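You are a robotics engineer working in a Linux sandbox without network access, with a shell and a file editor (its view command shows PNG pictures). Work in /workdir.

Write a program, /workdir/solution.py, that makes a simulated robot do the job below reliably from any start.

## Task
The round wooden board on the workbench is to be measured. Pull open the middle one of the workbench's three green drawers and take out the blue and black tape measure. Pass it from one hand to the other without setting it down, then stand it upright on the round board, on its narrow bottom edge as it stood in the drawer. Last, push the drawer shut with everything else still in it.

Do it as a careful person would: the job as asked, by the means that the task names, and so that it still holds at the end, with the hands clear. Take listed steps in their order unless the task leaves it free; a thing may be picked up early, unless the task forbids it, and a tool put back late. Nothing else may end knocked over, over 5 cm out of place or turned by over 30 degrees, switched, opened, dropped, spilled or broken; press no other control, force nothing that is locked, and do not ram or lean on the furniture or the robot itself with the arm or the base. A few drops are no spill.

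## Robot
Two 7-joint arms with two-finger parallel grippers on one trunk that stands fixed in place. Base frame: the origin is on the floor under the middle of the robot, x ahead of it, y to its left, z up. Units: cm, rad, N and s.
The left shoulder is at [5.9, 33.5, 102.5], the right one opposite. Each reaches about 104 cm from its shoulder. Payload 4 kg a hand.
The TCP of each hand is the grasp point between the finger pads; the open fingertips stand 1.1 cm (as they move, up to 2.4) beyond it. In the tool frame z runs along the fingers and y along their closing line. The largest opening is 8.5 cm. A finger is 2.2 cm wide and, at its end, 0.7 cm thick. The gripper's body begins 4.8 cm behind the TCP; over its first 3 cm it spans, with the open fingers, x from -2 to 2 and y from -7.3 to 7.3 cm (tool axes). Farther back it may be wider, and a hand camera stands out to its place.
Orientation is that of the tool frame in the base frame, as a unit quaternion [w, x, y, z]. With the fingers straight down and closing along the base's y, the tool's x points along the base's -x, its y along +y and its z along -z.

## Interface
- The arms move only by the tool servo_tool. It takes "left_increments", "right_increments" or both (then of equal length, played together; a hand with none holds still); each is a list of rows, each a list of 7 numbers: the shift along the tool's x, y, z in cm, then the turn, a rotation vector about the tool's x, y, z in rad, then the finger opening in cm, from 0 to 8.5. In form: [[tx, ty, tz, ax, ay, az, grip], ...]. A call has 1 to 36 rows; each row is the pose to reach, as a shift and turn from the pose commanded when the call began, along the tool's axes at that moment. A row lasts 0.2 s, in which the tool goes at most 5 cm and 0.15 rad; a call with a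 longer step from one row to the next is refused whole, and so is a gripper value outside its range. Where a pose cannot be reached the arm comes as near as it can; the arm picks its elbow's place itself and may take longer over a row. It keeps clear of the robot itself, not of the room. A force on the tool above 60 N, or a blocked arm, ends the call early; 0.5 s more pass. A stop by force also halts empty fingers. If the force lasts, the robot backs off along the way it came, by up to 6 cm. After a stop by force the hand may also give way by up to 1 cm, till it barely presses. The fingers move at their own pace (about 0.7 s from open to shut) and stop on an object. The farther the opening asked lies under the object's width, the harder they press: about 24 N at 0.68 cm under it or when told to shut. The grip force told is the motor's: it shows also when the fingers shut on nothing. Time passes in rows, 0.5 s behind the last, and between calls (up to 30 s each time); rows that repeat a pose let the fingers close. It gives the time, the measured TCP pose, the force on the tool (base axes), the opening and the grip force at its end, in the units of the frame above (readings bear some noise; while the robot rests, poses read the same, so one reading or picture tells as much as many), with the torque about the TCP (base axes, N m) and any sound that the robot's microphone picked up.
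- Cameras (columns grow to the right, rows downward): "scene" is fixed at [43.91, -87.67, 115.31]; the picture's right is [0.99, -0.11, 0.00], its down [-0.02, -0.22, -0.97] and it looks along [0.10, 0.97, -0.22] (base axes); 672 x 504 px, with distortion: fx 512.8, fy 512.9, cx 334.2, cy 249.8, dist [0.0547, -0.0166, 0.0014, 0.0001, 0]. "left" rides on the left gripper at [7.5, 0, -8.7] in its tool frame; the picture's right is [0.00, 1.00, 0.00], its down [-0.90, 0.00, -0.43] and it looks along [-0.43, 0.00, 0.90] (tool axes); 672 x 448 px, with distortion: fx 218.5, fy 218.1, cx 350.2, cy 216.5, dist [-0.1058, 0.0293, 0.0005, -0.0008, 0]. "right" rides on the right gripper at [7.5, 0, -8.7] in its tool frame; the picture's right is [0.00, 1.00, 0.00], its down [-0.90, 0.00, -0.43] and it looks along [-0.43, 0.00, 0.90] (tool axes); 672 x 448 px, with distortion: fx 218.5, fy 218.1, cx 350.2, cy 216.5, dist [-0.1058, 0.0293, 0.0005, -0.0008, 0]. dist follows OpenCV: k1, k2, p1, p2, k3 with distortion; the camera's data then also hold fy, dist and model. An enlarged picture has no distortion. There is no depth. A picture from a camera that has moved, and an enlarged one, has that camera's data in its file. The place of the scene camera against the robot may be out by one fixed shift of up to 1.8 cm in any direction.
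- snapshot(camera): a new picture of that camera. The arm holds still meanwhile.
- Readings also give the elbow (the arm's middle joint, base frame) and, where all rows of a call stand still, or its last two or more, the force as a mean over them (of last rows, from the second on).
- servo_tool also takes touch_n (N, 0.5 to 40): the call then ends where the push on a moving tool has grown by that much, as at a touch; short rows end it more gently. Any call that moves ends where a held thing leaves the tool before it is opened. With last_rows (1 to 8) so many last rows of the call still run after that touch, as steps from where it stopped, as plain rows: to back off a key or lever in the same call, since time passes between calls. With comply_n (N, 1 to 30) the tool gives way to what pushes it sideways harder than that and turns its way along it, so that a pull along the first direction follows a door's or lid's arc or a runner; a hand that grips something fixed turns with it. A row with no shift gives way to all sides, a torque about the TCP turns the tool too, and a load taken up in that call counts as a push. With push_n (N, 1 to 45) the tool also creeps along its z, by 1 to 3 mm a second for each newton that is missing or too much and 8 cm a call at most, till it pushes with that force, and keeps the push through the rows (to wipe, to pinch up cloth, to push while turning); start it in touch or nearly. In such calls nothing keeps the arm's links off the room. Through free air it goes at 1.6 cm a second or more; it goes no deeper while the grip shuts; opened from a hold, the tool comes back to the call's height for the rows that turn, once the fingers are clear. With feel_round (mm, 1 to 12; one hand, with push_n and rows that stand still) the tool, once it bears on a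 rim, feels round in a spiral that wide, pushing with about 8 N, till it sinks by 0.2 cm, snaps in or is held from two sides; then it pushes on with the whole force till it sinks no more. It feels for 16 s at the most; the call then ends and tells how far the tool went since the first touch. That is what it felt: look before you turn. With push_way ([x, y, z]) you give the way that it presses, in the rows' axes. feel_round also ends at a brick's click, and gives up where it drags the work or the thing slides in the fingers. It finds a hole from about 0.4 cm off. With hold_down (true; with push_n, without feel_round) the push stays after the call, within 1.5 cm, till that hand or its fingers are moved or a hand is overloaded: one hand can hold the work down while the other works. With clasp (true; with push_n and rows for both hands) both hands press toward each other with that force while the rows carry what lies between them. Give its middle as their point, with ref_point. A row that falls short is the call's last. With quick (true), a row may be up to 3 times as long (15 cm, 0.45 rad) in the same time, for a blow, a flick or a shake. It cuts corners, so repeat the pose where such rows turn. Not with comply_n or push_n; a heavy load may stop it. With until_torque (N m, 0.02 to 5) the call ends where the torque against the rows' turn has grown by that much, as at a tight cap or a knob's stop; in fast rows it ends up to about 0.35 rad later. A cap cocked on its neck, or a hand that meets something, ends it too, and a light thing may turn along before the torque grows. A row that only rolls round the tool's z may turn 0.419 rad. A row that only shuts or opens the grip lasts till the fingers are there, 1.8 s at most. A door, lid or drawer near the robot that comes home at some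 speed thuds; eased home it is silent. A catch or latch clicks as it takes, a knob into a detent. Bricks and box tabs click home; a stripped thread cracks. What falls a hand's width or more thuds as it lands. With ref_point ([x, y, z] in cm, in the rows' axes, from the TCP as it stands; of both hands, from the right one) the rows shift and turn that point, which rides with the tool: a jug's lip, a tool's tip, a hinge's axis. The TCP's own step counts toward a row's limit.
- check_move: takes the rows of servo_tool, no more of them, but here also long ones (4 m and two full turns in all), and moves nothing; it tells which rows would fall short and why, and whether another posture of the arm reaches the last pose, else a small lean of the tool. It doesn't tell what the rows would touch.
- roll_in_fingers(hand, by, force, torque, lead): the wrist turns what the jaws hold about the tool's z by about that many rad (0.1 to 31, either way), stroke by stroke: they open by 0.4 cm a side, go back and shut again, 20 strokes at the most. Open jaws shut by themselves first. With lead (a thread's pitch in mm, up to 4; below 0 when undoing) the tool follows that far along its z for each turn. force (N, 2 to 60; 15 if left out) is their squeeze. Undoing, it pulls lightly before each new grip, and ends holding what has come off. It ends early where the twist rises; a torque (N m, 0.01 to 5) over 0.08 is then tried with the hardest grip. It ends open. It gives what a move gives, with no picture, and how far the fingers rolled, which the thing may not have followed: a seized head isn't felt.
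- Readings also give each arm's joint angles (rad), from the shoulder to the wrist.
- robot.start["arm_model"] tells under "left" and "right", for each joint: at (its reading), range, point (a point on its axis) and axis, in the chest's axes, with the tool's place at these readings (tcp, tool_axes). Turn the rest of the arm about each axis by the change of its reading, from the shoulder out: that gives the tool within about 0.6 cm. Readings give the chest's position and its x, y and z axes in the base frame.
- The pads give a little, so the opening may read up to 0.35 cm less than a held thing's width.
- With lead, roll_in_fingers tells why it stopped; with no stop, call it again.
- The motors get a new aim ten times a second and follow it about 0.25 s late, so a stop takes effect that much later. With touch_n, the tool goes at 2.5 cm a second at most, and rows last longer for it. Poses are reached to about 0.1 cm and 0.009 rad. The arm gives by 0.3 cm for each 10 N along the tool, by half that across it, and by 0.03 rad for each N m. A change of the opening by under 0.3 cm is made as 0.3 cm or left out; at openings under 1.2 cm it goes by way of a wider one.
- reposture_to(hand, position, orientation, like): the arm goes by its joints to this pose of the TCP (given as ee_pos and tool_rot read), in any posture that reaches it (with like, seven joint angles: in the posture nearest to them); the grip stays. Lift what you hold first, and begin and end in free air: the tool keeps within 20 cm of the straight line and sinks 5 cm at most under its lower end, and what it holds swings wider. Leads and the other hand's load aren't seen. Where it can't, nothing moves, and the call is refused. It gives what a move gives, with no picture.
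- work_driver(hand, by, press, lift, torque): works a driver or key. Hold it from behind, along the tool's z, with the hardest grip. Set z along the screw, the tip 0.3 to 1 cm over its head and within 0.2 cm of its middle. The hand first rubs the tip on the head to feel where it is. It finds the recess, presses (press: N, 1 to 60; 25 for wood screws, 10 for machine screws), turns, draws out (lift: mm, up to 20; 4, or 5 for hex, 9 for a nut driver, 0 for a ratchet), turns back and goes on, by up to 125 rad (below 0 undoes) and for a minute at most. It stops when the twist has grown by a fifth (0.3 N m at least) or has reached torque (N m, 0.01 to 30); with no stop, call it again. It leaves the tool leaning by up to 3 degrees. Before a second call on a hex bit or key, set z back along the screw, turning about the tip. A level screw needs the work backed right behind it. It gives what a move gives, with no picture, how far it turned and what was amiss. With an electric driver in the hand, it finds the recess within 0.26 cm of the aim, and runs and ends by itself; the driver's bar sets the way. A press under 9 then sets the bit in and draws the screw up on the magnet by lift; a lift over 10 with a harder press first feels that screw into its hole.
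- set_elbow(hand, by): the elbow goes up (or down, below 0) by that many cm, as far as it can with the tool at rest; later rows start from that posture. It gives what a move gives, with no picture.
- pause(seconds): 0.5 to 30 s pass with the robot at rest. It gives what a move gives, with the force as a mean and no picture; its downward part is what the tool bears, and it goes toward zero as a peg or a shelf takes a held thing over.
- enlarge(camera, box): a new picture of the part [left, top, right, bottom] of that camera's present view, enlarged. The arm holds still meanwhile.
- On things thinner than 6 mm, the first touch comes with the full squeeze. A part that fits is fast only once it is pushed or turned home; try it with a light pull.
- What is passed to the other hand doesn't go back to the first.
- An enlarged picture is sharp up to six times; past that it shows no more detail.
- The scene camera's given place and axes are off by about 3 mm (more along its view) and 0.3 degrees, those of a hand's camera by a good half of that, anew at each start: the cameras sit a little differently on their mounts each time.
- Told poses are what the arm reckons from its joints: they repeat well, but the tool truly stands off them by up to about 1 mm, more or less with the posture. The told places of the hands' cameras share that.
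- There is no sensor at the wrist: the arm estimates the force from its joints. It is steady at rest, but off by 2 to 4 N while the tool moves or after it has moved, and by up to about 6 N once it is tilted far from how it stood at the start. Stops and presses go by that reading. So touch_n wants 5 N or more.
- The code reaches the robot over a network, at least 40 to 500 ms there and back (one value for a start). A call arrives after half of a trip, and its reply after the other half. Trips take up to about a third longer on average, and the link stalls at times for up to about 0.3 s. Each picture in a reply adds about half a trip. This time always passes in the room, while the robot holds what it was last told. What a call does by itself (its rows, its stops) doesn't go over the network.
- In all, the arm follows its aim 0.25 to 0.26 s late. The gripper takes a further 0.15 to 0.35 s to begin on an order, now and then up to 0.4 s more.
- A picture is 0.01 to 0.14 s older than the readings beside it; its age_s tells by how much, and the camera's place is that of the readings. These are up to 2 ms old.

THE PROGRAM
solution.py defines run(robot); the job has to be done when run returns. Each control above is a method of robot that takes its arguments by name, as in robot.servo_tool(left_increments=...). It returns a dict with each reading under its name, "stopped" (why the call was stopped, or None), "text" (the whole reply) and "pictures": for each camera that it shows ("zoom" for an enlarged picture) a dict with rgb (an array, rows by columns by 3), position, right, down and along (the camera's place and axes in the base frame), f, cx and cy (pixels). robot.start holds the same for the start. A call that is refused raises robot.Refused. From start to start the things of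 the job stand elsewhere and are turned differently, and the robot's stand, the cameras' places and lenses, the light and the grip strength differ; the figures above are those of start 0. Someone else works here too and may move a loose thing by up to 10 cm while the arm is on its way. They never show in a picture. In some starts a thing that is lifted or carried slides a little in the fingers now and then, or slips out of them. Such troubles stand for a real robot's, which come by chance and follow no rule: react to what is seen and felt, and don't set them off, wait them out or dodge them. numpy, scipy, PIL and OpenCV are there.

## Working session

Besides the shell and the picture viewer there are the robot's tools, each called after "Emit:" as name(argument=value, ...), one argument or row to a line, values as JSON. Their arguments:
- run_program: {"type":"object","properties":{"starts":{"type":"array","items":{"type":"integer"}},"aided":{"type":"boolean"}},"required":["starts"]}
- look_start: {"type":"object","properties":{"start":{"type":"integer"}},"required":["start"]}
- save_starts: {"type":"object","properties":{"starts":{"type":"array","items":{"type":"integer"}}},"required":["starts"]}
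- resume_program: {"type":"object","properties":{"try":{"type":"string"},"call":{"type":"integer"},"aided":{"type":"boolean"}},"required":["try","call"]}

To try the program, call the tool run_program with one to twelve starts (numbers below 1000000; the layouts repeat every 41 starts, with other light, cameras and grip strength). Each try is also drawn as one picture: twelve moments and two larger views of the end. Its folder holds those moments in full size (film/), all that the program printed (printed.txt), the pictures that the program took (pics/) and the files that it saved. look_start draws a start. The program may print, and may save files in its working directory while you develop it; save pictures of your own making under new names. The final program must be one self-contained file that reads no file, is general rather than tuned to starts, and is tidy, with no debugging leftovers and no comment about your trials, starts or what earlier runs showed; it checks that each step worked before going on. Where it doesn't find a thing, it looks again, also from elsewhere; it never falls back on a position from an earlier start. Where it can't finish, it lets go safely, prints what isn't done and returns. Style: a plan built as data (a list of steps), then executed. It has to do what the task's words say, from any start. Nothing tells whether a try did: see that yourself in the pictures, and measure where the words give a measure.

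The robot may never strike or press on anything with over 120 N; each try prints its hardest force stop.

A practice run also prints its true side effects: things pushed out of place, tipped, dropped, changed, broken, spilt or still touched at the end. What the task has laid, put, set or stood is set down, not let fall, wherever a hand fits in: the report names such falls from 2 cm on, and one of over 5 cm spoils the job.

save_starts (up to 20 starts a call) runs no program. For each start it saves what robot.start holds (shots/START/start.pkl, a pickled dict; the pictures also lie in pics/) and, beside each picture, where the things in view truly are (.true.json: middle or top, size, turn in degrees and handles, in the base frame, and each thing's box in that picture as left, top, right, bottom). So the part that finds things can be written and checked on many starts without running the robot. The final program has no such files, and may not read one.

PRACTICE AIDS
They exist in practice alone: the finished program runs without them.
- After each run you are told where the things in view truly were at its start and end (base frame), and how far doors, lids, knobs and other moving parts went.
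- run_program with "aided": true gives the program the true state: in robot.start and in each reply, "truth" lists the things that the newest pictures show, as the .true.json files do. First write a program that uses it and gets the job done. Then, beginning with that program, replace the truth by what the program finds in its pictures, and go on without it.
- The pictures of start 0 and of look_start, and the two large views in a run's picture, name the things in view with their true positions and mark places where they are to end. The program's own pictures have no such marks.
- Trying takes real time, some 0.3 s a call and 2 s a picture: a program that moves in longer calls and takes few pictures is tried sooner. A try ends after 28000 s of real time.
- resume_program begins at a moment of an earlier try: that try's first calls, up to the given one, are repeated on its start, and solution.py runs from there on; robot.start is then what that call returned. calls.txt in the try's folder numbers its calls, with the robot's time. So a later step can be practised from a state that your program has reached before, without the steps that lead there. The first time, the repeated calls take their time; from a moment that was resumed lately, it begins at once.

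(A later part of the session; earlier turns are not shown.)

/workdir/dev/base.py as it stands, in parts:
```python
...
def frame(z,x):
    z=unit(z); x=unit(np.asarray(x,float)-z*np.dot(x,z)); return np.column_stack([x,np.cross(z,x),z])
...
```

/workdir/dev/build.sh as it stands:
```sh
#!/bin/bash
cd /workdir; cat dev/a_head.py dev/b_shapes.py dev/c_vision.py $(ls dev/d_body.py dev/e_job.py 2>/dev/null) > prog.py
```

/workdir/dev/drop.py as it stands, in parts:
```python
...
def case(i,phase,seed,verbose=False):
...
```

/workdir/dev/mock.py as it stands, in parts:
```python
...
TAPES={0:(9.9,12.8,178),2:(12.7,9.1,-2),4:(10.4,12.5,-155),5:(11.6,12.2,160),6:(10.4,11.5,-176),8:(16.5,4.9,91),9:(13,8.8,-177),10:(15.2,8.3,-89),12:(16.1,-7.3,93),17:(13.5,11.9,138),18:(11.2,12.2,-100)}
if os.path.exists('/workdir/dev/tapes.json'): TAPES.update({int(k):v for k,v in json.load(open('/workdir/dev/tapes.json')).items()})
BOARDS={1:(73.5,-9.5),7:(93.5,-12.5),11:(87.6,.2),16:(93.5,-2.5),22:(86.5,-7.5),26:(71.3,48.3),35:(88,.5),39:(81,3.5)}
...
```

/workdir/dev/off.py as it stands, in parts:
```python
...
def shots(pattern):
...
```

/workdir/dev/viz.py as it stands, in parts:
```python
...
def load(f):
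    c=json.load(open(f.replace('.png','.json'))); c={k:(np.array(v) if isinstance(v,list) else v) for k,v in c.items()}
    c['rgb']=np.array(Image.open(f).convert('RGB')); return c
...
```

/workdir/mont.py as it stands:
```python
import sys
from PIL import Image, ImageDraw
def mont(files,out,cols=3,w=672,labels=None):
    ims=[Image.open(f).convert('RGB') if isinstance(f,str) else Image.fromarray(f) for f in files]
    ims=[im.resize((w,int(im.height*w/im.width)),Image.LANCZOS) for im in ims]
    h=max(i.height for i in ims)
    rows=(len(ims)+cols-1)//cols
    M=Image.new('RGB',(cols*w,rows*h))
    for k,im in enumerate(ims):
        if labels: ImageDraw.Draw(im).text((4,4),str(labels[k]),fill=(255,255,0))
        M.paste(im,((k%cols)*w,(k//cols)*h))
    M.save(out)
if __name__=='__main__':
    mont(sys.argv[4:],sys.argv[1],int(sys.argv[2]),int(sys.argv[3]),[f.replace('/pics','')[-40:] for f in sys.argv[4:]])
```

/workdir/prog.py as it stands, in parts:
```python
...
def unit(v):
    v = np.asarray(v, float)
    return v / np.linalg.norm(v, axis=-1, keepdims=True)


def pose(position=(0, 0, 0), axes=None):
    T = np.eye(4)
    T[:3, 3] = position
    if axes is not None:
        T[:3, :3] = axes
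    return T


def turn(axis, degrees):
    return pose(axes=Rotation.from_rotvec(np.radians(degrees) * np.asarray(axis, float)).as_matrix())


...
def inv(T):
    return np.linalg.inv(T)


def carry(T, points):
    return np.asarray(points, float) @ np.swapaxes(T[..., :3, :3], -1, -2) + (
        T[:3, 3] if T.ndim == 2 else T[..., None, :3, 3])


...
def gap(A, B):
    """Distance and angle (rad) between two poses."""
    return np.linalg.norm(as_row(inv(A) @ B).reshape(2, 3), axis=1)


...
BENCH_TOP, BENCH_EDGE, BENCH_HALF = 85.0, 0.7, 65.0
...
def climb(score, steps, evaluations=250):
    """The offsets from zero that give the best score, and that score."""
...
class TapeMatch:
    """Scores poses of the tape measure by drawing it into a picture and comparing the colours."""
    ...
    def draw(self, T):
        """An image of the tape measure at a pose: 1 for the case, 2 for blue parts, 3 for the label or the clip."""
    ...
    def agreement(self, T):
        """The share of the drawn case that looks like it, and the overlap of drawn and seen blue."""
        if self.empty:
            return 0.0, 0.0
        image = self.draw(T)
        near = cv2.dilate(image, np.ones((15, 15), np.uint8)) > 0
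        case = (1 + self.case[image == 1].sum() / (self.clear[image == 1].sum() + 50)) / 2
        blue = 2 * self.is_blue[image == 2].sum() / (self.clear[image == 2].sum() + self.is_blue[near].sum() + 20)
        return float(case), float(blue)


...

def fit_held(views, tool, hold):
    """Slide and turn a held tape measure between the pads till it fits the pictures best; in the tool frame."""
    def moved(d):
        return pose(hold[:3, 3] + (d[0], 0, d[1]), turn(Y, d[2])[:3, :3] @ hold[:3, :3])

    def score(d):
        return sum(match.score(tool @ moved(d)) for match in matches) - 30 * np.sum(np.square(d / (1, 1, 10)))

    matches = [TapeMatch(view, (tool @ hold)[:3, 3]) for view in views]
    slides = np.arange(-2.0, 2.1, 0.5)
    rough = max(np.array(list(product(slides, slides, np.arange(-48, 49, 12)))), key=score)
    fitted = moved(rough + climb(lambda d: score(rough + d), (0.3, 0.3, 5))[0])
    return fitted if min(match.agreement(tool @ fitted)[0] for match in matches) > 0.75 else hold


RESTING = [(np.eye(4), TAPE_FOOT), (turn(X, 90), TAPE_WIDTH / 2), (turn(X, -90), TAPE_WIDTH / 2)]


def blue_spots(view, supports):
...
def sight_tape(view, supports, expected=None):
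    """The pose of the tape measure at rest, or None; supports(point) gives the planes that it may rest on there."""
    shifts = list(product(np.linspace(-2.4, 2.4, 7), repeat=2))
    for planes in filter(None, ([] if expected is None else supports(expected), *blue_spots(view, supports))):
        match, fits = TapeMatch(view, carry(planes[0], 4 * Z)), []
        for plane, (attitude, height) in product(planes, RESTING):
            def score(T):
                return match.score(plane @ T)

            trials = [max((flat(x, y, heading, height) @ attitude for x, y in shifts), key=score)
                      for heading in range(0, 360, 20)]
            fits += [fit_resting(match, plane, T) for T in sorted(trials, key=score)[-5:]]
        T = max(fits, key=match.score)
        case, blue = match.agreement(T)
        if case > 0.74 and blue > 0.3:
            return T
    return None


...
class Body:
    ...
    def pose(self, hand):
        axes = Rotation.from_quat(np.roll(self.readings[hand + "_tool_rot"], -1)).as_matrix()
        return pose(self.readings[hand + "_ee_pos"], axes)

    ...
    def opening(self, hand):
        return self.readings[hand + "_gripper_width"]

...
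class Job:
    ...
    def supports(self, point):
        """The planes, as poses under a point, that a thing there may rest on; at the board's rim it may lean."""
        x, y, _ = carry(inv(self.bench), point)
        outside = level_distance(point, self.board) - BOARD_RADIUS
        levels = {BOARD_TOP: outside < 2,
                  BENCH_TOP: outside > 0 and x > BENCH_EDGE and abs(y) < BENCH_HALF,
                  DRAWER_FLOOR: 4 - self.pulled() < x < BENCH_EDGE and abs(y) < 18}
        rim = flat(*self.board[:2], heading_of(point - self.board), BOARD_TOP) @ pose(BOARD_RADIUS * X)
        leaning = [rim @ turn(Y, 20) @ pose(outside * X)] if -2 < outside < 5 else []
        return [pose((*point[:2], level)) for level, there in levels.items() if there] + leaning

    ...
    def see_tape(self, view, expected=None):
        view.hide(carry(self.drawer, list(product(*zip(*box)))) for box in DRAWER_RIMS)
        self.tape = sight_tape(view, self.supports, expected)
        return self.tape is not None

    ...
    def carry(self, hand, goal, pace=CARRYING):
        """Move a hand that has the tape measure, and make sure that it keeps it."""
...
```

View /workdir/m.png

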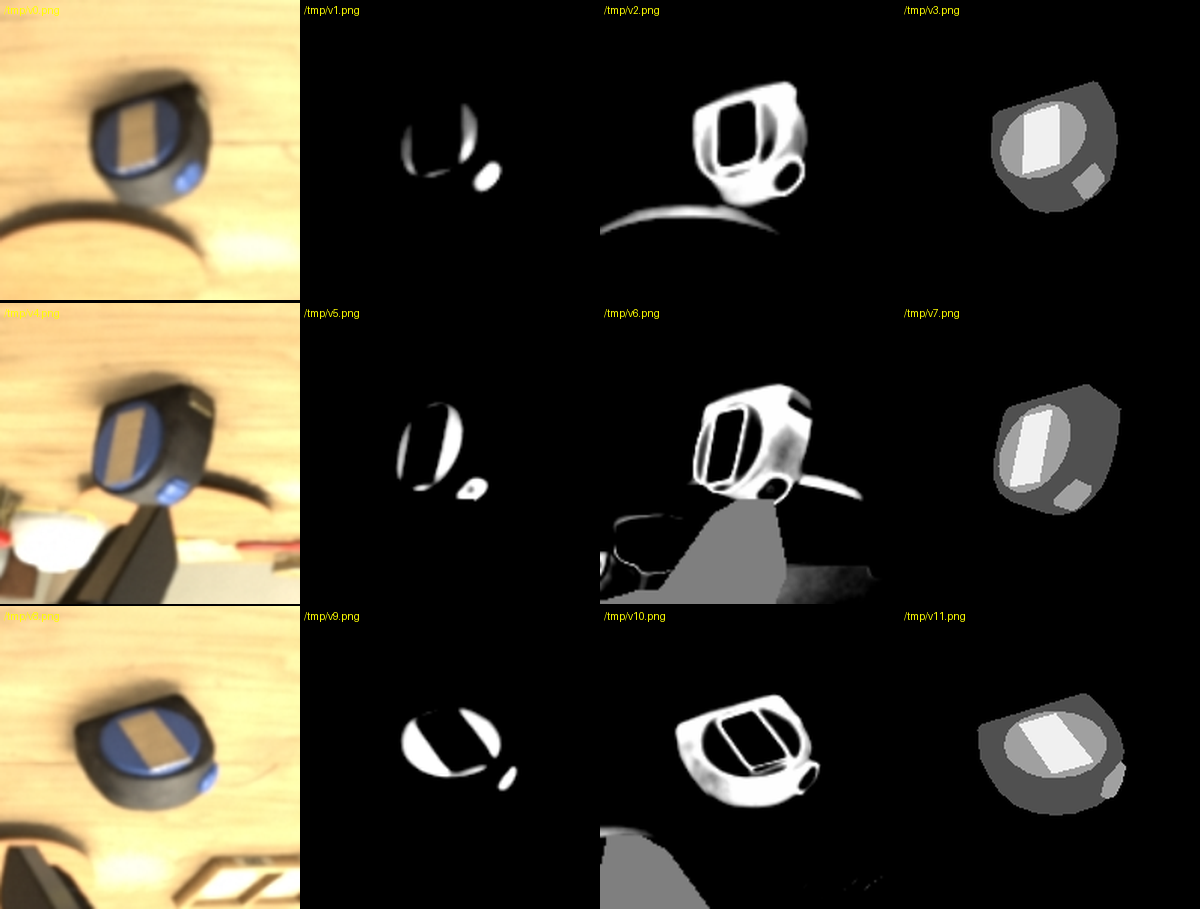

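```bash
cd /workdir; cat > t9.py <<'E'
import sys; sys.path[:0]=['/workdir','/workdir/dev']
from off import *
import prog
out=[]
def metrics(m,T):
    img=m.draw(T); body=(img>0).astype(np.uint8); r=[]
    other=(1-m.case)/2-m.is_blue   # clear=1: case = 1-2*(other+blue)
    inner=cv2.erode(body,np.ones((9,9),np.uint8))>0; z=inner&(img==1)
    r+=[(1+m.case[z].sum()/(m.clear[z].sum()+50))/2]
    z=inner&(img<3); r+=[((m.case+m.clear)/2+m.is_blue)[z].sum()/(m.clear[z].sum()+50)]
    ring=(cv2.dilate(body,np.ones((21,21),np.uint8))>0)&(body==0); r+=[((m.case+m.clear)/2+m.is_blue)[ring].sum()/(m.clear[ring].sum()+50)]
    r+=[m.clear[body>0].mean() if body.any() else 0]
    return r
plain=TapeMatch.agreement
def agreement(m,T):
    a=plain(m,T)
    if not m.empty: out.append((cur['name'],carry(inv(cur['known']['bench']),T[:3,3]),T,a,metrics(m,T),cur['true']('tape')))
    return (0,0)
TapeMatch.agreement=agreement
for pat in sys.argv[2:]:
    last=None
    for s in shots(pat):
        cur=s; j=s['job']
        if 'zoom' in s['name'] or 'board' not in s['known'] or s['body'].opening(s['cam'])<8 or s['pic']['along'][2]>-0.3: continue
        if pat=='022_start14' and int(s['name'].split('/')[1][:3])>70: continue
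        j.see_tape(s['view'])
pickle.dump(out,open(sys.argv[1],'wb'))
E
export OMP_NUM_THREADS=1 OPENBLAS_NUM_THREADS=1; (timeout 560 python3 t9.py /tmp/c0.pkl 022_start14 022_start13 022_start26 022_start20 022_start3 022_start5 022_start9 022_start24 & timeout 560 python3 t9.py /tmp/c1.pkl '018*' '016*'; wait); python3 - <<'E'
import pickle,numpy as np
np.set_printoptions(precision=2,suppress=True,linewidth=200)
O=pickle.load(open('/tmp/c0.pkl','rb'))+pickle.load(open('/tmp/c1.pkl','rb')); print(len(O))
for n,p,T,a,m,t in sorted(O,key=lambda o:-o[3][0]):
    if a[1]>0.2 and a[0]<0.8 or a[0]>0.6 and a[1]<0.45: print(n,p.round(),'up' if T[2,2]>.9 else 'ly',np.array(a),np.array(m),'' if t is None else round(float(np.linalg.norm(T[:3,3]-t['centre'])),1))
E
```

```text
450
018_start1/047_left [-12.  21.  72.] up [0.99 0.  ] [0.99 0.98 0.96 0.94] 8.5
016_start34/075_right [10. 17. 88.] up [0.99 0.14] [0.99 0.98 0.59 0.96] 
016_start34/075_right [10. 15. 88.] up [0.99 0.  ] [0.99 0.98 0.52 1.  ] 
016_start39/042_right [10.  4. 88.] up [0.99 0.  ] [0.98 0.97 0.48 0.73] 
022_start13/081_left [ 8. 25. 88.] up [0.99 0.39] [0.99 0.99 0.35 1.  ] 
016_start38/051_right [10.  3. 88.] up [0.99 0.  ] [0.98 0.97 0.54 0.75] 
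022_start5/069_right [ 48. -72.  88.] up [0.99 0.  ] [0.99 0.98 0.79 0.99] 60.4
016_start39/042_right [10.  8. 88.] up [0.98 0.36] [0.99 0.98 0.38 0.73] 
022_start5/088_right [ 50. -73.  87.] ly [0.98 0.  ] [0.99 0.98 0.64 0.94] 62.1
016_start1053/088_right [ 19. -18.  90.] up [0.98 0.42] [0.99 0.98 0.27 1.  ] 
016_start34/078_right [10. 16. 88.] up [0.98 0.05] [0.99 0.98 0.44 0.96] 
016_start34/078_right [ 9. 20. 88.] up [0.98 0.03] [0.99 0.98 0.57 0.87] 
022_start26/054_right [ 54. -76.  87.] ly [0.98 0.  ] [0.99 0.98 0.55 0.92] 86.7
022_start9/069_right [ 48. -71.  88.] up [0.98 0.  ] [0.99 0.98 0.72 0.9 ] 57.3
018_start3/070_right [ 46. -70.  88.] up [0.98 0.  ] [0.98 0.98 0.82 1.  ] 51.0
022_start13/081_left [ 8. 25. 88.] up [0.97 0.34] [0.99 0.98 0.14 1.  ] 
022_start13/081_left [ 8. 25. 88.] up [0.97 0.36] [0.99 0.98 0.16 1.  ] 
018_start17/026_left [-15.  13.  72.] up [0.97 0.42] [0.99 0.98 0.43 1.  ] 0.3
018_start17/026_left [-15.  13.  72.] up [0.97 0.44] [0.98 0.98 0.34 1.  ] 0.3
018_start17/026_left [-15.  13.  72.] up [0.97 0.44] [0.98 0.98 0.34 1.  ] 0.3
018_start5/050_left [-18.  13.  72.] up [0.97 0.45] [0.98 0.97 0.41 1.  ] 0.3
016_start1053/058_right [ 9.  9. 88.] up [0.97 0.11] [0.99 0.98 0.47 0.84] 
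022_start3/044_right [ 9.  2. 88.] up [0.97 0.34] [0.97 0.97 0.39 0.72] 
016_start1053/088_right [ 19. -18.  90.] up [0.97 0.42] [0.98 0.98 0.14 1.  ] 
022_start13/081_left [ 8. 25. 88.] up [0.97 0.39] [0.98 0.97 0.11 1.  ] 
022_start24/067_right [ 50. -72.  87.] ly [0.96 0.  ] [0.96 0.95 0.68 0.98] 61.5
022_start13/131_right [ 7. -4. 88.] up [0.96 0.26] [0.99 0.98 0.19 1.  ] 1.0
022_start13/131_right [ 7. -4. 88.] up [0.96 0.26] [0.99 0.98 0.19 1.  ] 0.9
016_start1053/058_right [ 9.  5. 88.] up [0.95 0.25] [0.99 0.98 0.45 0.85] 
016_start1053/058_right [ 9.  5. 88.] up [0.95 0.27] [0.98 0.98 0.47 0.85] 
022_start26/086_right [ 69. -77.  87.] ly [0.95 0.  ] [0.96 0.94 0.73 1.  ] 
016_start40/044_right [10.  5. 88.] up [0.95 0.44] [0.93 0.97 0.59 0.68] 
016_start34/121_right [ 53. -67.  87.] ly [0.94 0.  ] [0.97 0.96 0.67 1.  ] 
022_start26/097_left [ 14. -21.  87.] ly [0.94 0.08] [0.98 0.98 0.42 0.86] 
022_start26/097_left [ 14. -21.  87.] ly [0.94 0.18] [0.98 0.97 0.44 0.88] 
018_start2/113_left [ 1. 10. 70.] ly [0.91 0.16] [0.95 0.98 0.71 1.  ] 
018_start6/068_right [ 43. -65.  88.] up [0.89 0.24] [0.93 0.99 0.69 1.  ] 
022_start26/123_left [ 43. -65.  88.] up [0.87 0.22] [0.91 0.99 0.8  1.  ] 
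016_start34/097_right [ 48. -67.  88.] up [0.87 0.3 ] [0.88 0.98 0.63 1.  ] 
018_start2/113_left [-3.  6. 70.] ly [0.86 0.33] [0.98 0.99 0.51 1.  ] 
022_start3/097_right [ 41. -67.  87.] ly [0.86 0.3 ] [0.94 0.98 0.71 1.  ] 51.7
022_start3/072_right [ 46. -66.  88.] up [0.86 0.29] [0.88 0.97 0.71 1.  ] 52.7
016_start38/087_right [ 40. -42.  87.] ly [0.86 0.  ] [0.9  0.85 0.23 0.5 ] 
022_start26/086_right [ 62. -81.  88.] up [0.85 0.3 ] [0.9  0.96 0.61 1.  ] 
022_start13/092_right [12. 19. 88.] up [0.85 0.43] [0.86 0.97 0.29 0.75] 
016_start38/087_right [ 38. -42.  88.] up [0.84 0.  ] [0.87 0.86 0.19 0.39] 
018_start6/081_right [ 47. -67.  88.] up [0.83 0.31] [0.85 0.96 0.65 1.  ] 
018_start9/065_right [11.  5. 88.] up [0.83 0.38] [0.79 0.98 0.27 0.88] 
018_start6/040_right [12.  7. 88.] up [0.82 0.4 ] [0.77 0.98 0.37 0.88] 
018_start1/089_right [ 49. -68.  88.] up [0.81 0.35] [0.83 0.93 0.55 0.95] 87.5
022_start9/041_right [11.  4. 88.] up [0.8  0.39] [0.79 0.98 0.25 0.87] 
018_start17/040_right [12.  4. 88.] up [0.8 0.4] [0.78 0.98 0.26 0.85] 
018_start2/085_left [ 6. 11. 87.] ly [0.8  0.89] [0.96 0.98 0.01 0.98] 
022_start5/093_right [ 19. -20.  90.] up [0.8  0.79] [0.94 0.96 0.16 0.99] 2.1
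016_start34/097_right [14.  5. 88.] up [0.8  0.77] [0.94 0.96 0.01 1.  ] 
016_start34/097_right [14.  5. 88.] up [0.8  0.77] [0.94 0.97 0.   1.  ] 
018_start2/079_left [ 6. 11. 87.] ly [0.8  0.89] [0.97 0.97 0.05 0.76] 
018_start2/079_left [ 6. 11. 87.] ly [0.79 0.89] [0.97 0.97 0.05 0.76] 
022_start5/042_right [12.  4. 88.] up [0.79 0.39] [0.78 0.98 0.25 0.91] 
022_start9/069_right [ 20. -21.  89.] up [0.79 0.75] [0.95 0.97 0.07 1.  ] 0.5
018_start5/065_right [12.  4. 88.] up [0.79 0.4 ] [0.77 0.98 0.32 0.88] 
018_start1/089_right [10. 10. 88.] up [0.79 0.85] [0.9  0.98 0.01 1.  ] 0.2
022_start5/074_right [ 19. -19.  90.] up [0.79 0.79] [0.94 0.95 0.16 1.  ] 2.1
018_start2/085_left [ 6. 11. 87.] ly [0.79 0.89] [0.94 0.97 0.01 0.98] 
018_start2/109_left [ 8. 12. 88.] up [0.79 0.84] [0.97 0.98 0.   1.  ] 
018_start2/079_left [ 6. 11. 87.] ly [0.79 0.88] [0.96 0.96 0.05 0.76] 
022_start5/074_right [ 19. -19.  90.] up [0.79 0.78] [0.94 0.95 0.16 1.  ] 2.1
022_start26/054_right [ 9. -2. 88.] up [0.78 0.88] [0.93 0.98 0.07 1.  ] 0.2
018_start2/050_left [11. 10. 88.] up [0.78 0.85] [0.94 0.98 0.01 1.  ] 
018_start2/109_left [ 8. 12. 88.] up [0.78 0.84] [0.96 0.98 0.   1.  ] 
018_start2/050_left [11. 10. 88.] up [0.77 0.85] [0.94 0.97 0.01 1.  ] 
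016_start38/087_right [ 40. -41.  88.] up [0.77 0.  ] [0.79 0.77 0.15 0.38] 
022_start13/047_left [13. 25. 88.] up [0.76 0.85] [0.88 0.98 0.02 1.  ] 
018_start13/052_left [ 49. -70.  88.] up [0.75 0.33] [0.77 0.89 0.53 1.  ] 
022_start13/047_left [ 49. -70.  88.] up [0.73 0.33] [0.74 0.88 0.54 1.  ] 
022_start14/069_left [ 12. -11.  88.] up [0.72 0.77] [0.9  0.93 0.   1.  ] 0.3
018_start6/068_right [33. -8. 90.] up [0.71 0.75] [0.93 0.97 0.01 1.  ] 
022_start14/069_left [ 12. -11.  88.] up [0.71 0.77] [0.9  0.93 0.   1.  ] 0.3
022_start14/066_left [ 12. -11.  88.] up [0.7 0.7] [0.8  0.85 0.04 0.96] 
018_start2/050_left [ 43. -62.  88.] up [0.7  0.42] [0.72 0.85 0.52 1.  ] 
018_start2/069_left [ 6. 11. 87.] ly [0.7  0.88] [0.89 0.96 0.01 0.91] 
018_start2/069_left [ 43. -61.  88.] up [0.69 0.43] [0.72 0.83 0.51 1.  ] 
022_start14/054_left [ 12. -11.  88.] up [0.68 0.48] [0.86 0.88 0.06 1.  ] 0.3
018_start6/081_right [ 49. -49.  87.] ly [0.67 0.56] [0.76 0.86 0.37 0.32] 
018_start3/074_right [ 49. -51.  88.] up [0.65 0.  ] [0.61 0.6  0.32 1.  ] 35.9
022_start13/081_left [ 50. -61.  88.] up [0.65 0.33] [0.58 0.77 0.51 1.  ] 
018_start2/069_left [ 6. 11. 87.] ly [0.64 0.83] [0.77 0.92 0.04 0.91] 
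018_start2/085_left [ 6. 11. 87.] ly [0.63 0.85] [0.78 0.86 0.03 0.98] 
022_start3/097_right [ 44. -61.  88.] up [0.62 0.52] [0.68 0.73 0.55 1.  ] 45.5
022_start26/097_left [ 46. -53.  88.] up [0.61 0.29] [0.65 0.68 0.44 1.  ] 
018_start2/085_left [ 41. -37.  88.] up [0.61 0.  ] [0.66 0.54 0.28 1.  ] 
018_start2/109_left [ 44. -52.  88.] up [0.6  0.36] [0.62 0.8  0.52 1.  ] 
022_start14/066_left [ 18. -12.  90.] up [0.59 0.26] [0.64 0.9  0.31 0.47] 
016_start34/097_right [ 50. -50.  87.] ly [0.58 0.55] [0.71 0.83 0.34 0.31] 
018_start13/052_left [ 47. -54.  88.] up [0.54 0.29] [0.63 0.63 0.35 1.  ] 
022_start3/072_right [ 50. -47.  87.] ly [0.54 0.5 ] [0.69 0.67 0.42 0.18] 37.8
018_start1/089_right [ 49. -52.  87.] ly [0.43 0.73] [0.5  0.82 0.12 0.25] 72.9
018_start5/089_right [ 49. -50.  87.] ly [0.42 0.22] [0.57 0.58 0.13 1.  ] 41.4
016_start40/071_right [ 49. -50.  87.] ly [0.42 0.27] [0.59 0.6  0.15 1.  ] 
018_start2/146_right [ 48. -49.  87.] ly [0.38 0.26] [0.57 0.48 0.12 1.  ] 35.1
016_start1033/082_right [ 49. -50.  87.] ly [0.38 0.29] [0.52 0.59 0.14 1.  ] 
022_start13/047_left [ 51. -55.  87.] ly [0.38 0.38] [0.42 0.58 0.33 1.  ] 
022_start3/076_right [ 49. -50.  87.] ly [0.38 0.29] [0.59 0.59 0.12 1.  ] 39.5
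022_start9/098_right [ 49. -48.  87.] ly [0.38 0.2 ] [0.5  0.47 0.13 1.  ] 38.1
018_start3/070_right [ 48. -48.  87.] ly [0.37 0.53] [0.49 0.64 0.39 0.18] 32.6
016_start10282/101_right [ 49. -50.  87.] ly [0.37 0.27] [0.51 0.54 0.13 1.  ] 
018_start9/090_right [ 49. -48.  87.] ly [0.36 0.26] [0.52 0.53 0.13 1.  ] 38.0
016_start32/099_right [ 49. -49.  87.] ly [0.35 0.28] [0.49 0.56 0.13 1.  ] 
016_start73/098_right [ 43. -45.  87.] ly [0.32 0.6 ] [0.22 0.75 0.4  1.  ] 
022_start5/093_right [ 44. -50.  88.] up [0.3  0.39] [0.33 0.64 0.41 1.  ] 38.5
022_start5/093_right [ 44. -50.  88.] up [0.29 0.48] [0.29 0.73 0.46 1.  ] 38.9
022_start26/123_left [ 42. -43.  88.] up [0.28 0.37] [0.31 0.43 0.2  1.  ] 
022_start14/069_left [ 35. -46.  88.] up [0.27 0.53] [0.34 0.54 0.11 0.2 ] 41.8
022_start9/076_right [ 42. -43.  88.] up [0.27 0.3 ] [0.32 0.35 0.15 1.  ] 30.4
022_start24/093_right [ 35. -47.  87.] ly [0.25 0.66] [0.32 0.84 0.35 0.38] 37.2
018_start6/068_right [ 42. -48.  87.] ly [0.23 0.48] [0.25 0.56 0.21 1.  ] 
018_start2/069_left [ 42. -45.  87.] ly [0.23 0.35] [0.15 0.79 0.31 0.09] 
022_start5/074_right [ 43. -49.  87.] ly [0.22 0.57] [0.18 0.67 0.33 1.  ] 38.1
022_start5/074_right [ 43. -49.  87.] ly [0.22 0.57] [0.18 0.67 0.34 1.  ] 38.1
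016_start39/068_right [ 43. -50.  88.] up [0.21 0.49] [0.17 0.7  0.18 1.  ] 
022_start5/069_right [ 38. -45.  88.] up [0.21 0.3 ] [0.5  0.   0.16 0.07] 31.8
022_start5/093_right [ 43. -49.  87.] ly [0.21 0.57] [0.17 0.66 0.33 1.  ] 37.2
018_start3/095_right [ 42. -48.  87.] ly [0.19 0.49] [0.21 0.44 0.17 1.  ] 
022_start24/093_right [ 35. -47.  87.] ly [0.19 0.62] [0.1  0.54 0.36 0.35] 37.5
016_start34/121_right [ 39. -48.  87.] ly [0.19 0.47] [0.38 0.55 0.09 1.  ] 
022_start24/093_right [ 35. -47.  87.] ly [0.19 0.62] [0.1  0.55 0.37 0.34] 37.6
022_start5/115_right [ 42. -49.  87.] ly [0.18 0.51] [0.17 0.53 0.29 1.  ] 38.5
016_start39/068_right [ 43. -50.  88.] up [0.18 0.6 ] [0.11 0.85 0.16 1.  ] 
018_start2/050_left [ 41. -45.  87.] ly [0.18 0.46] [0.19 0.81 0.23 0.15] 
016_start1033/082_right [ 42. -49.  87.] ly [0.18 0.48] [0.18 0.5  0.25 1.  ] 
016_start10282/101_right [ 40. -45.  87.] ly [0.17 0.5 ] [0.14 0.57 0.4  1.  ] 
016_start40/071_right [ 42. -45.  87.] ly [0.17 0.53] [0.13 0.5  0.38 1.  ] 
016_start1053/088_right [ 42. -49.  88.] up [0.17 0.66] [0.21 0.81 0.19 1.  ] 
016_start1033/082_right [ 38. -49.  87.] ly [0.17 0.58] [0.28 0.62 0.08 1.  ] 
018_start3/095_right [ 41. -66.  87.] ly [0.16 0.62] [0.24 0.56 0.13 1.  ] 
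016_start34/121_right [ 42. -48.  87.] ly [0.16 0.48] [0.18 0.43 0.16 1.  ] 
016_start40/071_right [ 43. -48.  87.] ly [0.16 0.47] [0.16 0.46 0.23 1.  ] 
016_start1053/088_right [ 42. -49.  88.] up [0.16 0.68] [0.23 0.81 0.15 1.  ] 
016_start38/075_left [ 39. -43.  88.] up [0.16 0.35] [0.5  0.34 0.21 0.13] 
016_start10282/101_right [ 42. -48.  87.] ly [0.15 0.47] [0.15 0.46 0.21 1.  ] 
022_start24/093_right [ 37. -45.  87.] ly [0.15 0.61] [0.24 0.75 0.3  0.37] 35.7
016_start73/098_right [ 43. -48.  87.] ly [0.14 0.47] [0.16 0.44 0.17 1.  ] 
016_start32/099_right [ 42. -48.  87.] ly [0.14 0.48] [0.15 0.46 0.24 1.  ] 
016_start73/098_right [ 42. -48.  87.] ly [0.14 0.48] [0.15 0.44 0.17 1.  ] 
022_start3/076_right [ 42. -48.  87.] ly [0.14 0.47] [0.12 0.47 0.21 1.  ] 34.8
018_start5/089_right [ 39. -51.  88.] up [0.14 0.39] [0.14 0.44 0.1  1.  ] 38.7
016_start32/099_right [ 36. -55.  87.] ly [0.14 0.61] [0.25 0.6  0.18 1.  ] 
022_start3/097_right [ 40. -49.  87.] ly [0.14 0.52] [0.15 0.38 0.08 1.  ] 33.0
022_start9/098_right [ 35. -46.  87.] ly [0.13 0.36] [0.09 0.27 0.18 0.6 ] 31.7
018_start5/089_right [ 42. -48.  87.] ly [0.13 0.45] [0.12 0.44 0.2  1.  ] 37.5
018_start9/090_right [ 39. -50.  88.] up [0.13 0.41] [0.13 0.45 0.13 1.  ] 36.0
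022_start9/098_right [ 35. -46.  87.] ly [0.13 0.39] [0.07 0.29 0.18 0.61] 32.0
018_start5/089_right [ 39. -51.  88.] up [0.13 0.52] [0.17 0.5  0.11 1.  ] 39.1
022_start5/115_right [ 40. -50.  88.] up [0.13 0.46] [0.16 0.62 0.1  1.  ] 38.9
022_start24/071_right [ 39. -50.  88.] up [0.12 0.58] [0.1  0.71 0.21 1.  ] 37.8
022_start9/098_right [ 39. -48.  87.] ly [0.11 0.52] [0.14 0.43 0.19 1.  ] 34.1
022_start5/115_right [ 41. -50.  88.] up [0.1  0.55] [0.06 0.71 0.22 1.  ] 39.5
016_start34/121_right [ 39. -49.  87.] ly [0.1  0.54] [0.12 0.39 0.11 1.  ] 
016_start10282/101_right [ 35. -53.  88.] up [0.1  0.31] [0.16 0.46 0.12 1.  ] 
018_start2/146_right [ 39. -50.  88.] up [0.09 0.52] [0.12 0.45 0.12 1.  ] 35.7
016_start73/098_right [ 38. -49.  87.] ly [0.09 0.54] [0.11 0.4  0.1  1.  ] 
016_start40/071_right [ 38. -49.  87.] ly [0.09 0.55] [0.11 0.43 0.11 1.  ] 
022_start24/071_right [ 39. -50.  88.] up [0.08 0.43] [0.09 0.47 0.17 1.  ] 37.1
022_start24/071_right [ 39. -49.  88.] up [0.08 0.46] [0.11 0.49 0.18 1.  ] 37.1
018_start9/090_right [ 38. -48.  87.] ly [0.08 0.59] [0.1  0.43 0.08 1.  ] 34.3
018_start2/146_right [ 39. -49.  87.] ly [0.08 0.58] [0.1  0.41 0.1  0.94] 34.0
016_start32/099_right [ 34. -51.  88.] up [0.06 0.44] [0.11 0.46 0.13 1.  ] 
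018_start3/074_right [ 35. -48.  87.] ly [0.06 0.5 ] [0.04 0.3  0.19 0.57] 26.0
018_start3/095_right [ 39. -45.  88.] up [0.06 0.5 ] [0.07 0.36 0.12 1.  ] 
018_start2/146_right [ 37. -44.  87.] ly [0.04 0.32] [0.06 0.31 0.31 0.65] 30.1
```

```bash
cd /workdir; cat > dev/ed.py <<'E'
def sub(path, pairs):
    s=open(path).read()
    for a,b in pairs:
        assert s.count(a)==1,(s.count(a),a)
        s=s.replace(a,b)
    open(path,'w').write(s)
def between(path,a,b,new):
    s=open(path).read(); i=s.index(a); j=s.index(b,i) if b else len(s)
    open(path,'w').write(s[:i]+new+s[j:])
A,S,V,B,J=('/workdir/dev/'+n+'.py' for n in ('a_head','b_shapes','c_vision','d_body','e_job'))
E
python3 - <<'E'
import sys; sys.path.insert(0,'dev')
from ed import *
sub(V,[('''        near = cv2.dilate(image, np.ones((15, 15), np.uint8)) > 0
        case = (1 + self.case[image == 1].sum() / (self.clear[image == 1].sum() + 50)) / 2
''','''        near = cv2.dilate(image, np.ones((15, 15), np.uint8)) > 0
        inner = (image == 1) & (cv2.erode(image, np.ones((9, 9), np.uint8)) > 0)
        case = (1 + self.case[inner].sum() / (self.clear[inner].sum() + 50)) / 2
'''),("if case > 0.74 and blue > 0.3:","if case > 0.75 and blue > 0.3 and supports(T[:3, 3]):")])
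between(V,'def fit_held','RESTING =','''def fit_held(views, tool, hold):
    """Slide and turn a held tape measure between the pads till it fits the pictures best; in the tool frame."""
    down = unit(tool[2, :3] * (-1, 0, -1))

    def moved(d):
        return pose(hold[:3, 3] + d[0] * down + d[1] * np.cross(down, Y), turn(Y, d[2])[:3, :3] @ hold[:3, :3])

    def score(d):
        return sum(match.score(tool @ moved(d)) for match in matches) - 30 * np.sum(np.square(d / (1.5, 1, 10)))

    matches = [TapeMatch(view, (tool @ hold)[:3, 3]) for view in views]
    trials = product(np.arange(-3, 5.6, 0.5), np.arange(-2, 2.1, 0.5), np.arange(-48, 49, 12))
    rough = max(np.array(list(trials)), key=score)
    fitted = moved(rough + climb(lambda d: score(rough + d), (0.3, 0.3, 5))[0])
    return fitted if min(match.agreement(tool @ fitted)[0] for match in matches) > 0.75 else hold


''')
sub(J,[("x > BENCH_EDGE and abs(y) < BENCH_HALF,","x > BENCH_EDGE and -44 < y < 55,")])
E
bash dev/build.sh; cat > t10.py <<'E'
import sys; sys.path[:0]=['/workdir','/workdir/dev']
from off import *
for pat in sys.argv[1:]:
    for s in shots(pat):
        if s['step'].startswith('stand') and 2.6<s['body'].opening(s['cam'])<7.6 and 'zoom' not in s['name']:
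            tool=s['body'].pose(s['cam']); H=s['known']['hold']; F=fit_held([s['view']],tool,H); T=tool@F; P=tool@H; t=s['true']('tape')
            m=TapeMatch(s['view'],P[:3,3]); d=(T-P)[:3,3]
            print(f"{np.linalg.norm(d):.1f}",s['name'],'dz',round(d[2],1),'turn',round(np.degrees(gap(H,F)[1])),np.array(m.agreement(T)),round(m.score(T)),round(m.score(P)),'' if t is None else f"err {(T[:3,3]-t['centre']).round(1)} prior {(P[:3,3]-t['centre']).round(1)} tilt {t['tilt']}",flush=True)
E
export OMP_NUM_THREADS=1 OPENBLAS_NUM_THREADS=1; (python3 t10.py '01[45]*' '022*' > /tmp/h0.txt & python3 t10.py '01[68]*' '013*' > /tmp/h1.txt; wait); wc -l /tmp/h?.txt; sort -rn /tmp/h0.txt /tmp/h1.txt | head -30
```

```text
  54 /tmp/h0.txt
  43 /tmp/h1.txt
  97 total
4.8 013_start48/055_right dz 4.7 turn 8 [0.99 0.49] 5661 2277 err [-0.1  0.1  0.5] prior [-1.   0.3 -4.3] tilt 15
4.1 022_start13/108_right dz -4.0 turn 0 [0.93 0.72] 1705 584 err [-0.4 -0.2  0.7] prior [-1.2  0.3  4.7] tilt 6
4.0 022_start13/110_right dz -3.8 turn 1 [0.93 0.74] 1717 554 err [-0.2 -0.4  0.8] prior [-1.2 -0.   4.7] tilt 6
3.8 022_start13/113_right dz -3.7 turn 0 [0.93 0.73] 1646 468 err [-0.4 -0.2  0.9] prior [-1.2  0.3  4.6] tilt 5
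2.7 022_start24/084_right dz -2.7 turn 2 [0.95 0.89] 2567 1234 err [0.1 0.1 0.4] prior [-0.1  0.   3. ] tilt 0
1.5 022_start13/106_right dz -1.4 turn 5 [0.77 0.7 ] 1690 1027 err [-0.7 -0.2  3.3] prior [-1.2 -0.   4.7] tilt 6
1.4 014_start52/057_right dz 0.9 turn 4 [0.97 0.81] 4242 3123 err [-0.4 -0.4  0.9] prior [0.7 0.1 0.1] tilt 1
1.3 018_start2/136_right dz 0.8 turn 3 [0.87 0.78] 3810 3444 err [-0.7 -0.3  0.5] prior [ 0.3 -0.  -0.2] tilt 2
1.3 014_start52/060_right dz 0.8 turn 3 [0.96 0.8 ] 4135 3036 err [-0.3 -0.3  0.8] prior [0.7 0.1 0. ] tilt 1
1.1 018_start5/079_right dz 0.9 turn 2 [0.9  0.85] 4054 3552 err [-0.4 -0.1  1. ] prior [0.2 0.2 0.1] tilt 2
1.1 014_start20/057_right dz 0.5 turn 3 [0.97 0.58] 3301 2990 err [-0.5 -0.4  0.7] prior [0.2 0.2 0.1] tilt 2
0.8 018_start5/081_right dz 0.5 turn 1 [0.91 0.86] 3799 2907 err [-0.3 -0.1  0.9] prior [0.3 0.2 0.4] tilt 5
0.8 016_start73/087_right dz 0.7 turn 6 [0.96 0.84] 4233 3466 
0.8 016_start40/062_right dz 0.5 turn 2 [0.94 0.76] 3777 3362 
0.8 016_start40/059_right dz 0.5 turn 2 [0.93 0.76] 3688 3287 
0.8 015_start33/063_right dz 0.3 turn 1 [0.95 0.82] 3790 2505 err [-0.4 -0.1  0.5] prior [0.4 0.2 0.2] tilt 4
0.8 015_start33/060_right dz 0.3 turn 1 [0.93 0.79] 3601 2414 err [-0.4 -0.2  0.5] prior [0.3 0.1 0.2] tilt 4
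0.8 014_start25/056_right dz 0.4 turn 7 [0.92 0.84] 3624 3290 err [-0.7 -0.2  0.7] prior [0.  0.1 0.3] tilt 2
0.8 014_start20/054_right dz 0.5 turn 4 [0.98 0.54] 3399 3182 err [-0.3 -0.4  0.5] prior [ 0.2  0.  -0. ] tilt 0
0.8 013_start48/051_right dz 0.5 turn 7 [0.99 0.5 ] 3464 3200 err [-0.6 -0.2  0.7] prior [ 0.  -0.   0.2] tilt 2
0.7 022_start9/087_right dz -0.6 turn 1 [0.9  0.71] 2824 2685 err [ 0.2  0.1 -0.2] prior [0.  0.  0.4] tilt 0
0.7 015_start28/077_right dz -0.5 turn 6 [0.99 0.6 ] 2852 2709 err [ 0.3  0.1 -0.6] prior [-0.2 -0.1 -0.1] tilt 1
0.6 022_start5/106_right dz 0.6 turn 2 [0.94 0.83] 3922 3169 err [0.1 0.1 0.6] prior [-0.  0.  0.] tilt 0
0.6 022_start5/104_right dz 0.6 turn 2 [0.95 0.84] 3995 3523 err [0.  0.  0.6] prior [0.  0.1 0. ] tilt 1
0.6 016_start34/111_right dz -0.6 turn 2 [0.99 0.78] 2898 2440 
0.6 016_start10282/093_right dz 0.4 turn 2 [0.94 0.86] 4170 3988 
0.5 022_start3/089_right dz -0.5 turn 3 [0.97 0.84] 3000 2881 err [-0.2 -0.1  0.3] prior [-0.1 -0.   0.8] tilt 2
0.5 022_start3/087_right dz -0.5 turn 2 [0.96 0.82] 2924 2768 err [-0.2  0.   0.3] prior [-0.2  0.   0.8] tilt 2
0.5 018_start6/054_right dz 0.4 turn 3 [0.97 0.82] 3916 3612 err [-0.1  0.1  0.5] prior [0.1 0.3 0.1] tilt 1
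0.5 018_start1/106_right dz 0.5 turn 3 [0.95 0.85] 3745 3334 err [-0.2 -0.3  0.5] prior [-0.2 -0.5  0. ] tilt 0
```

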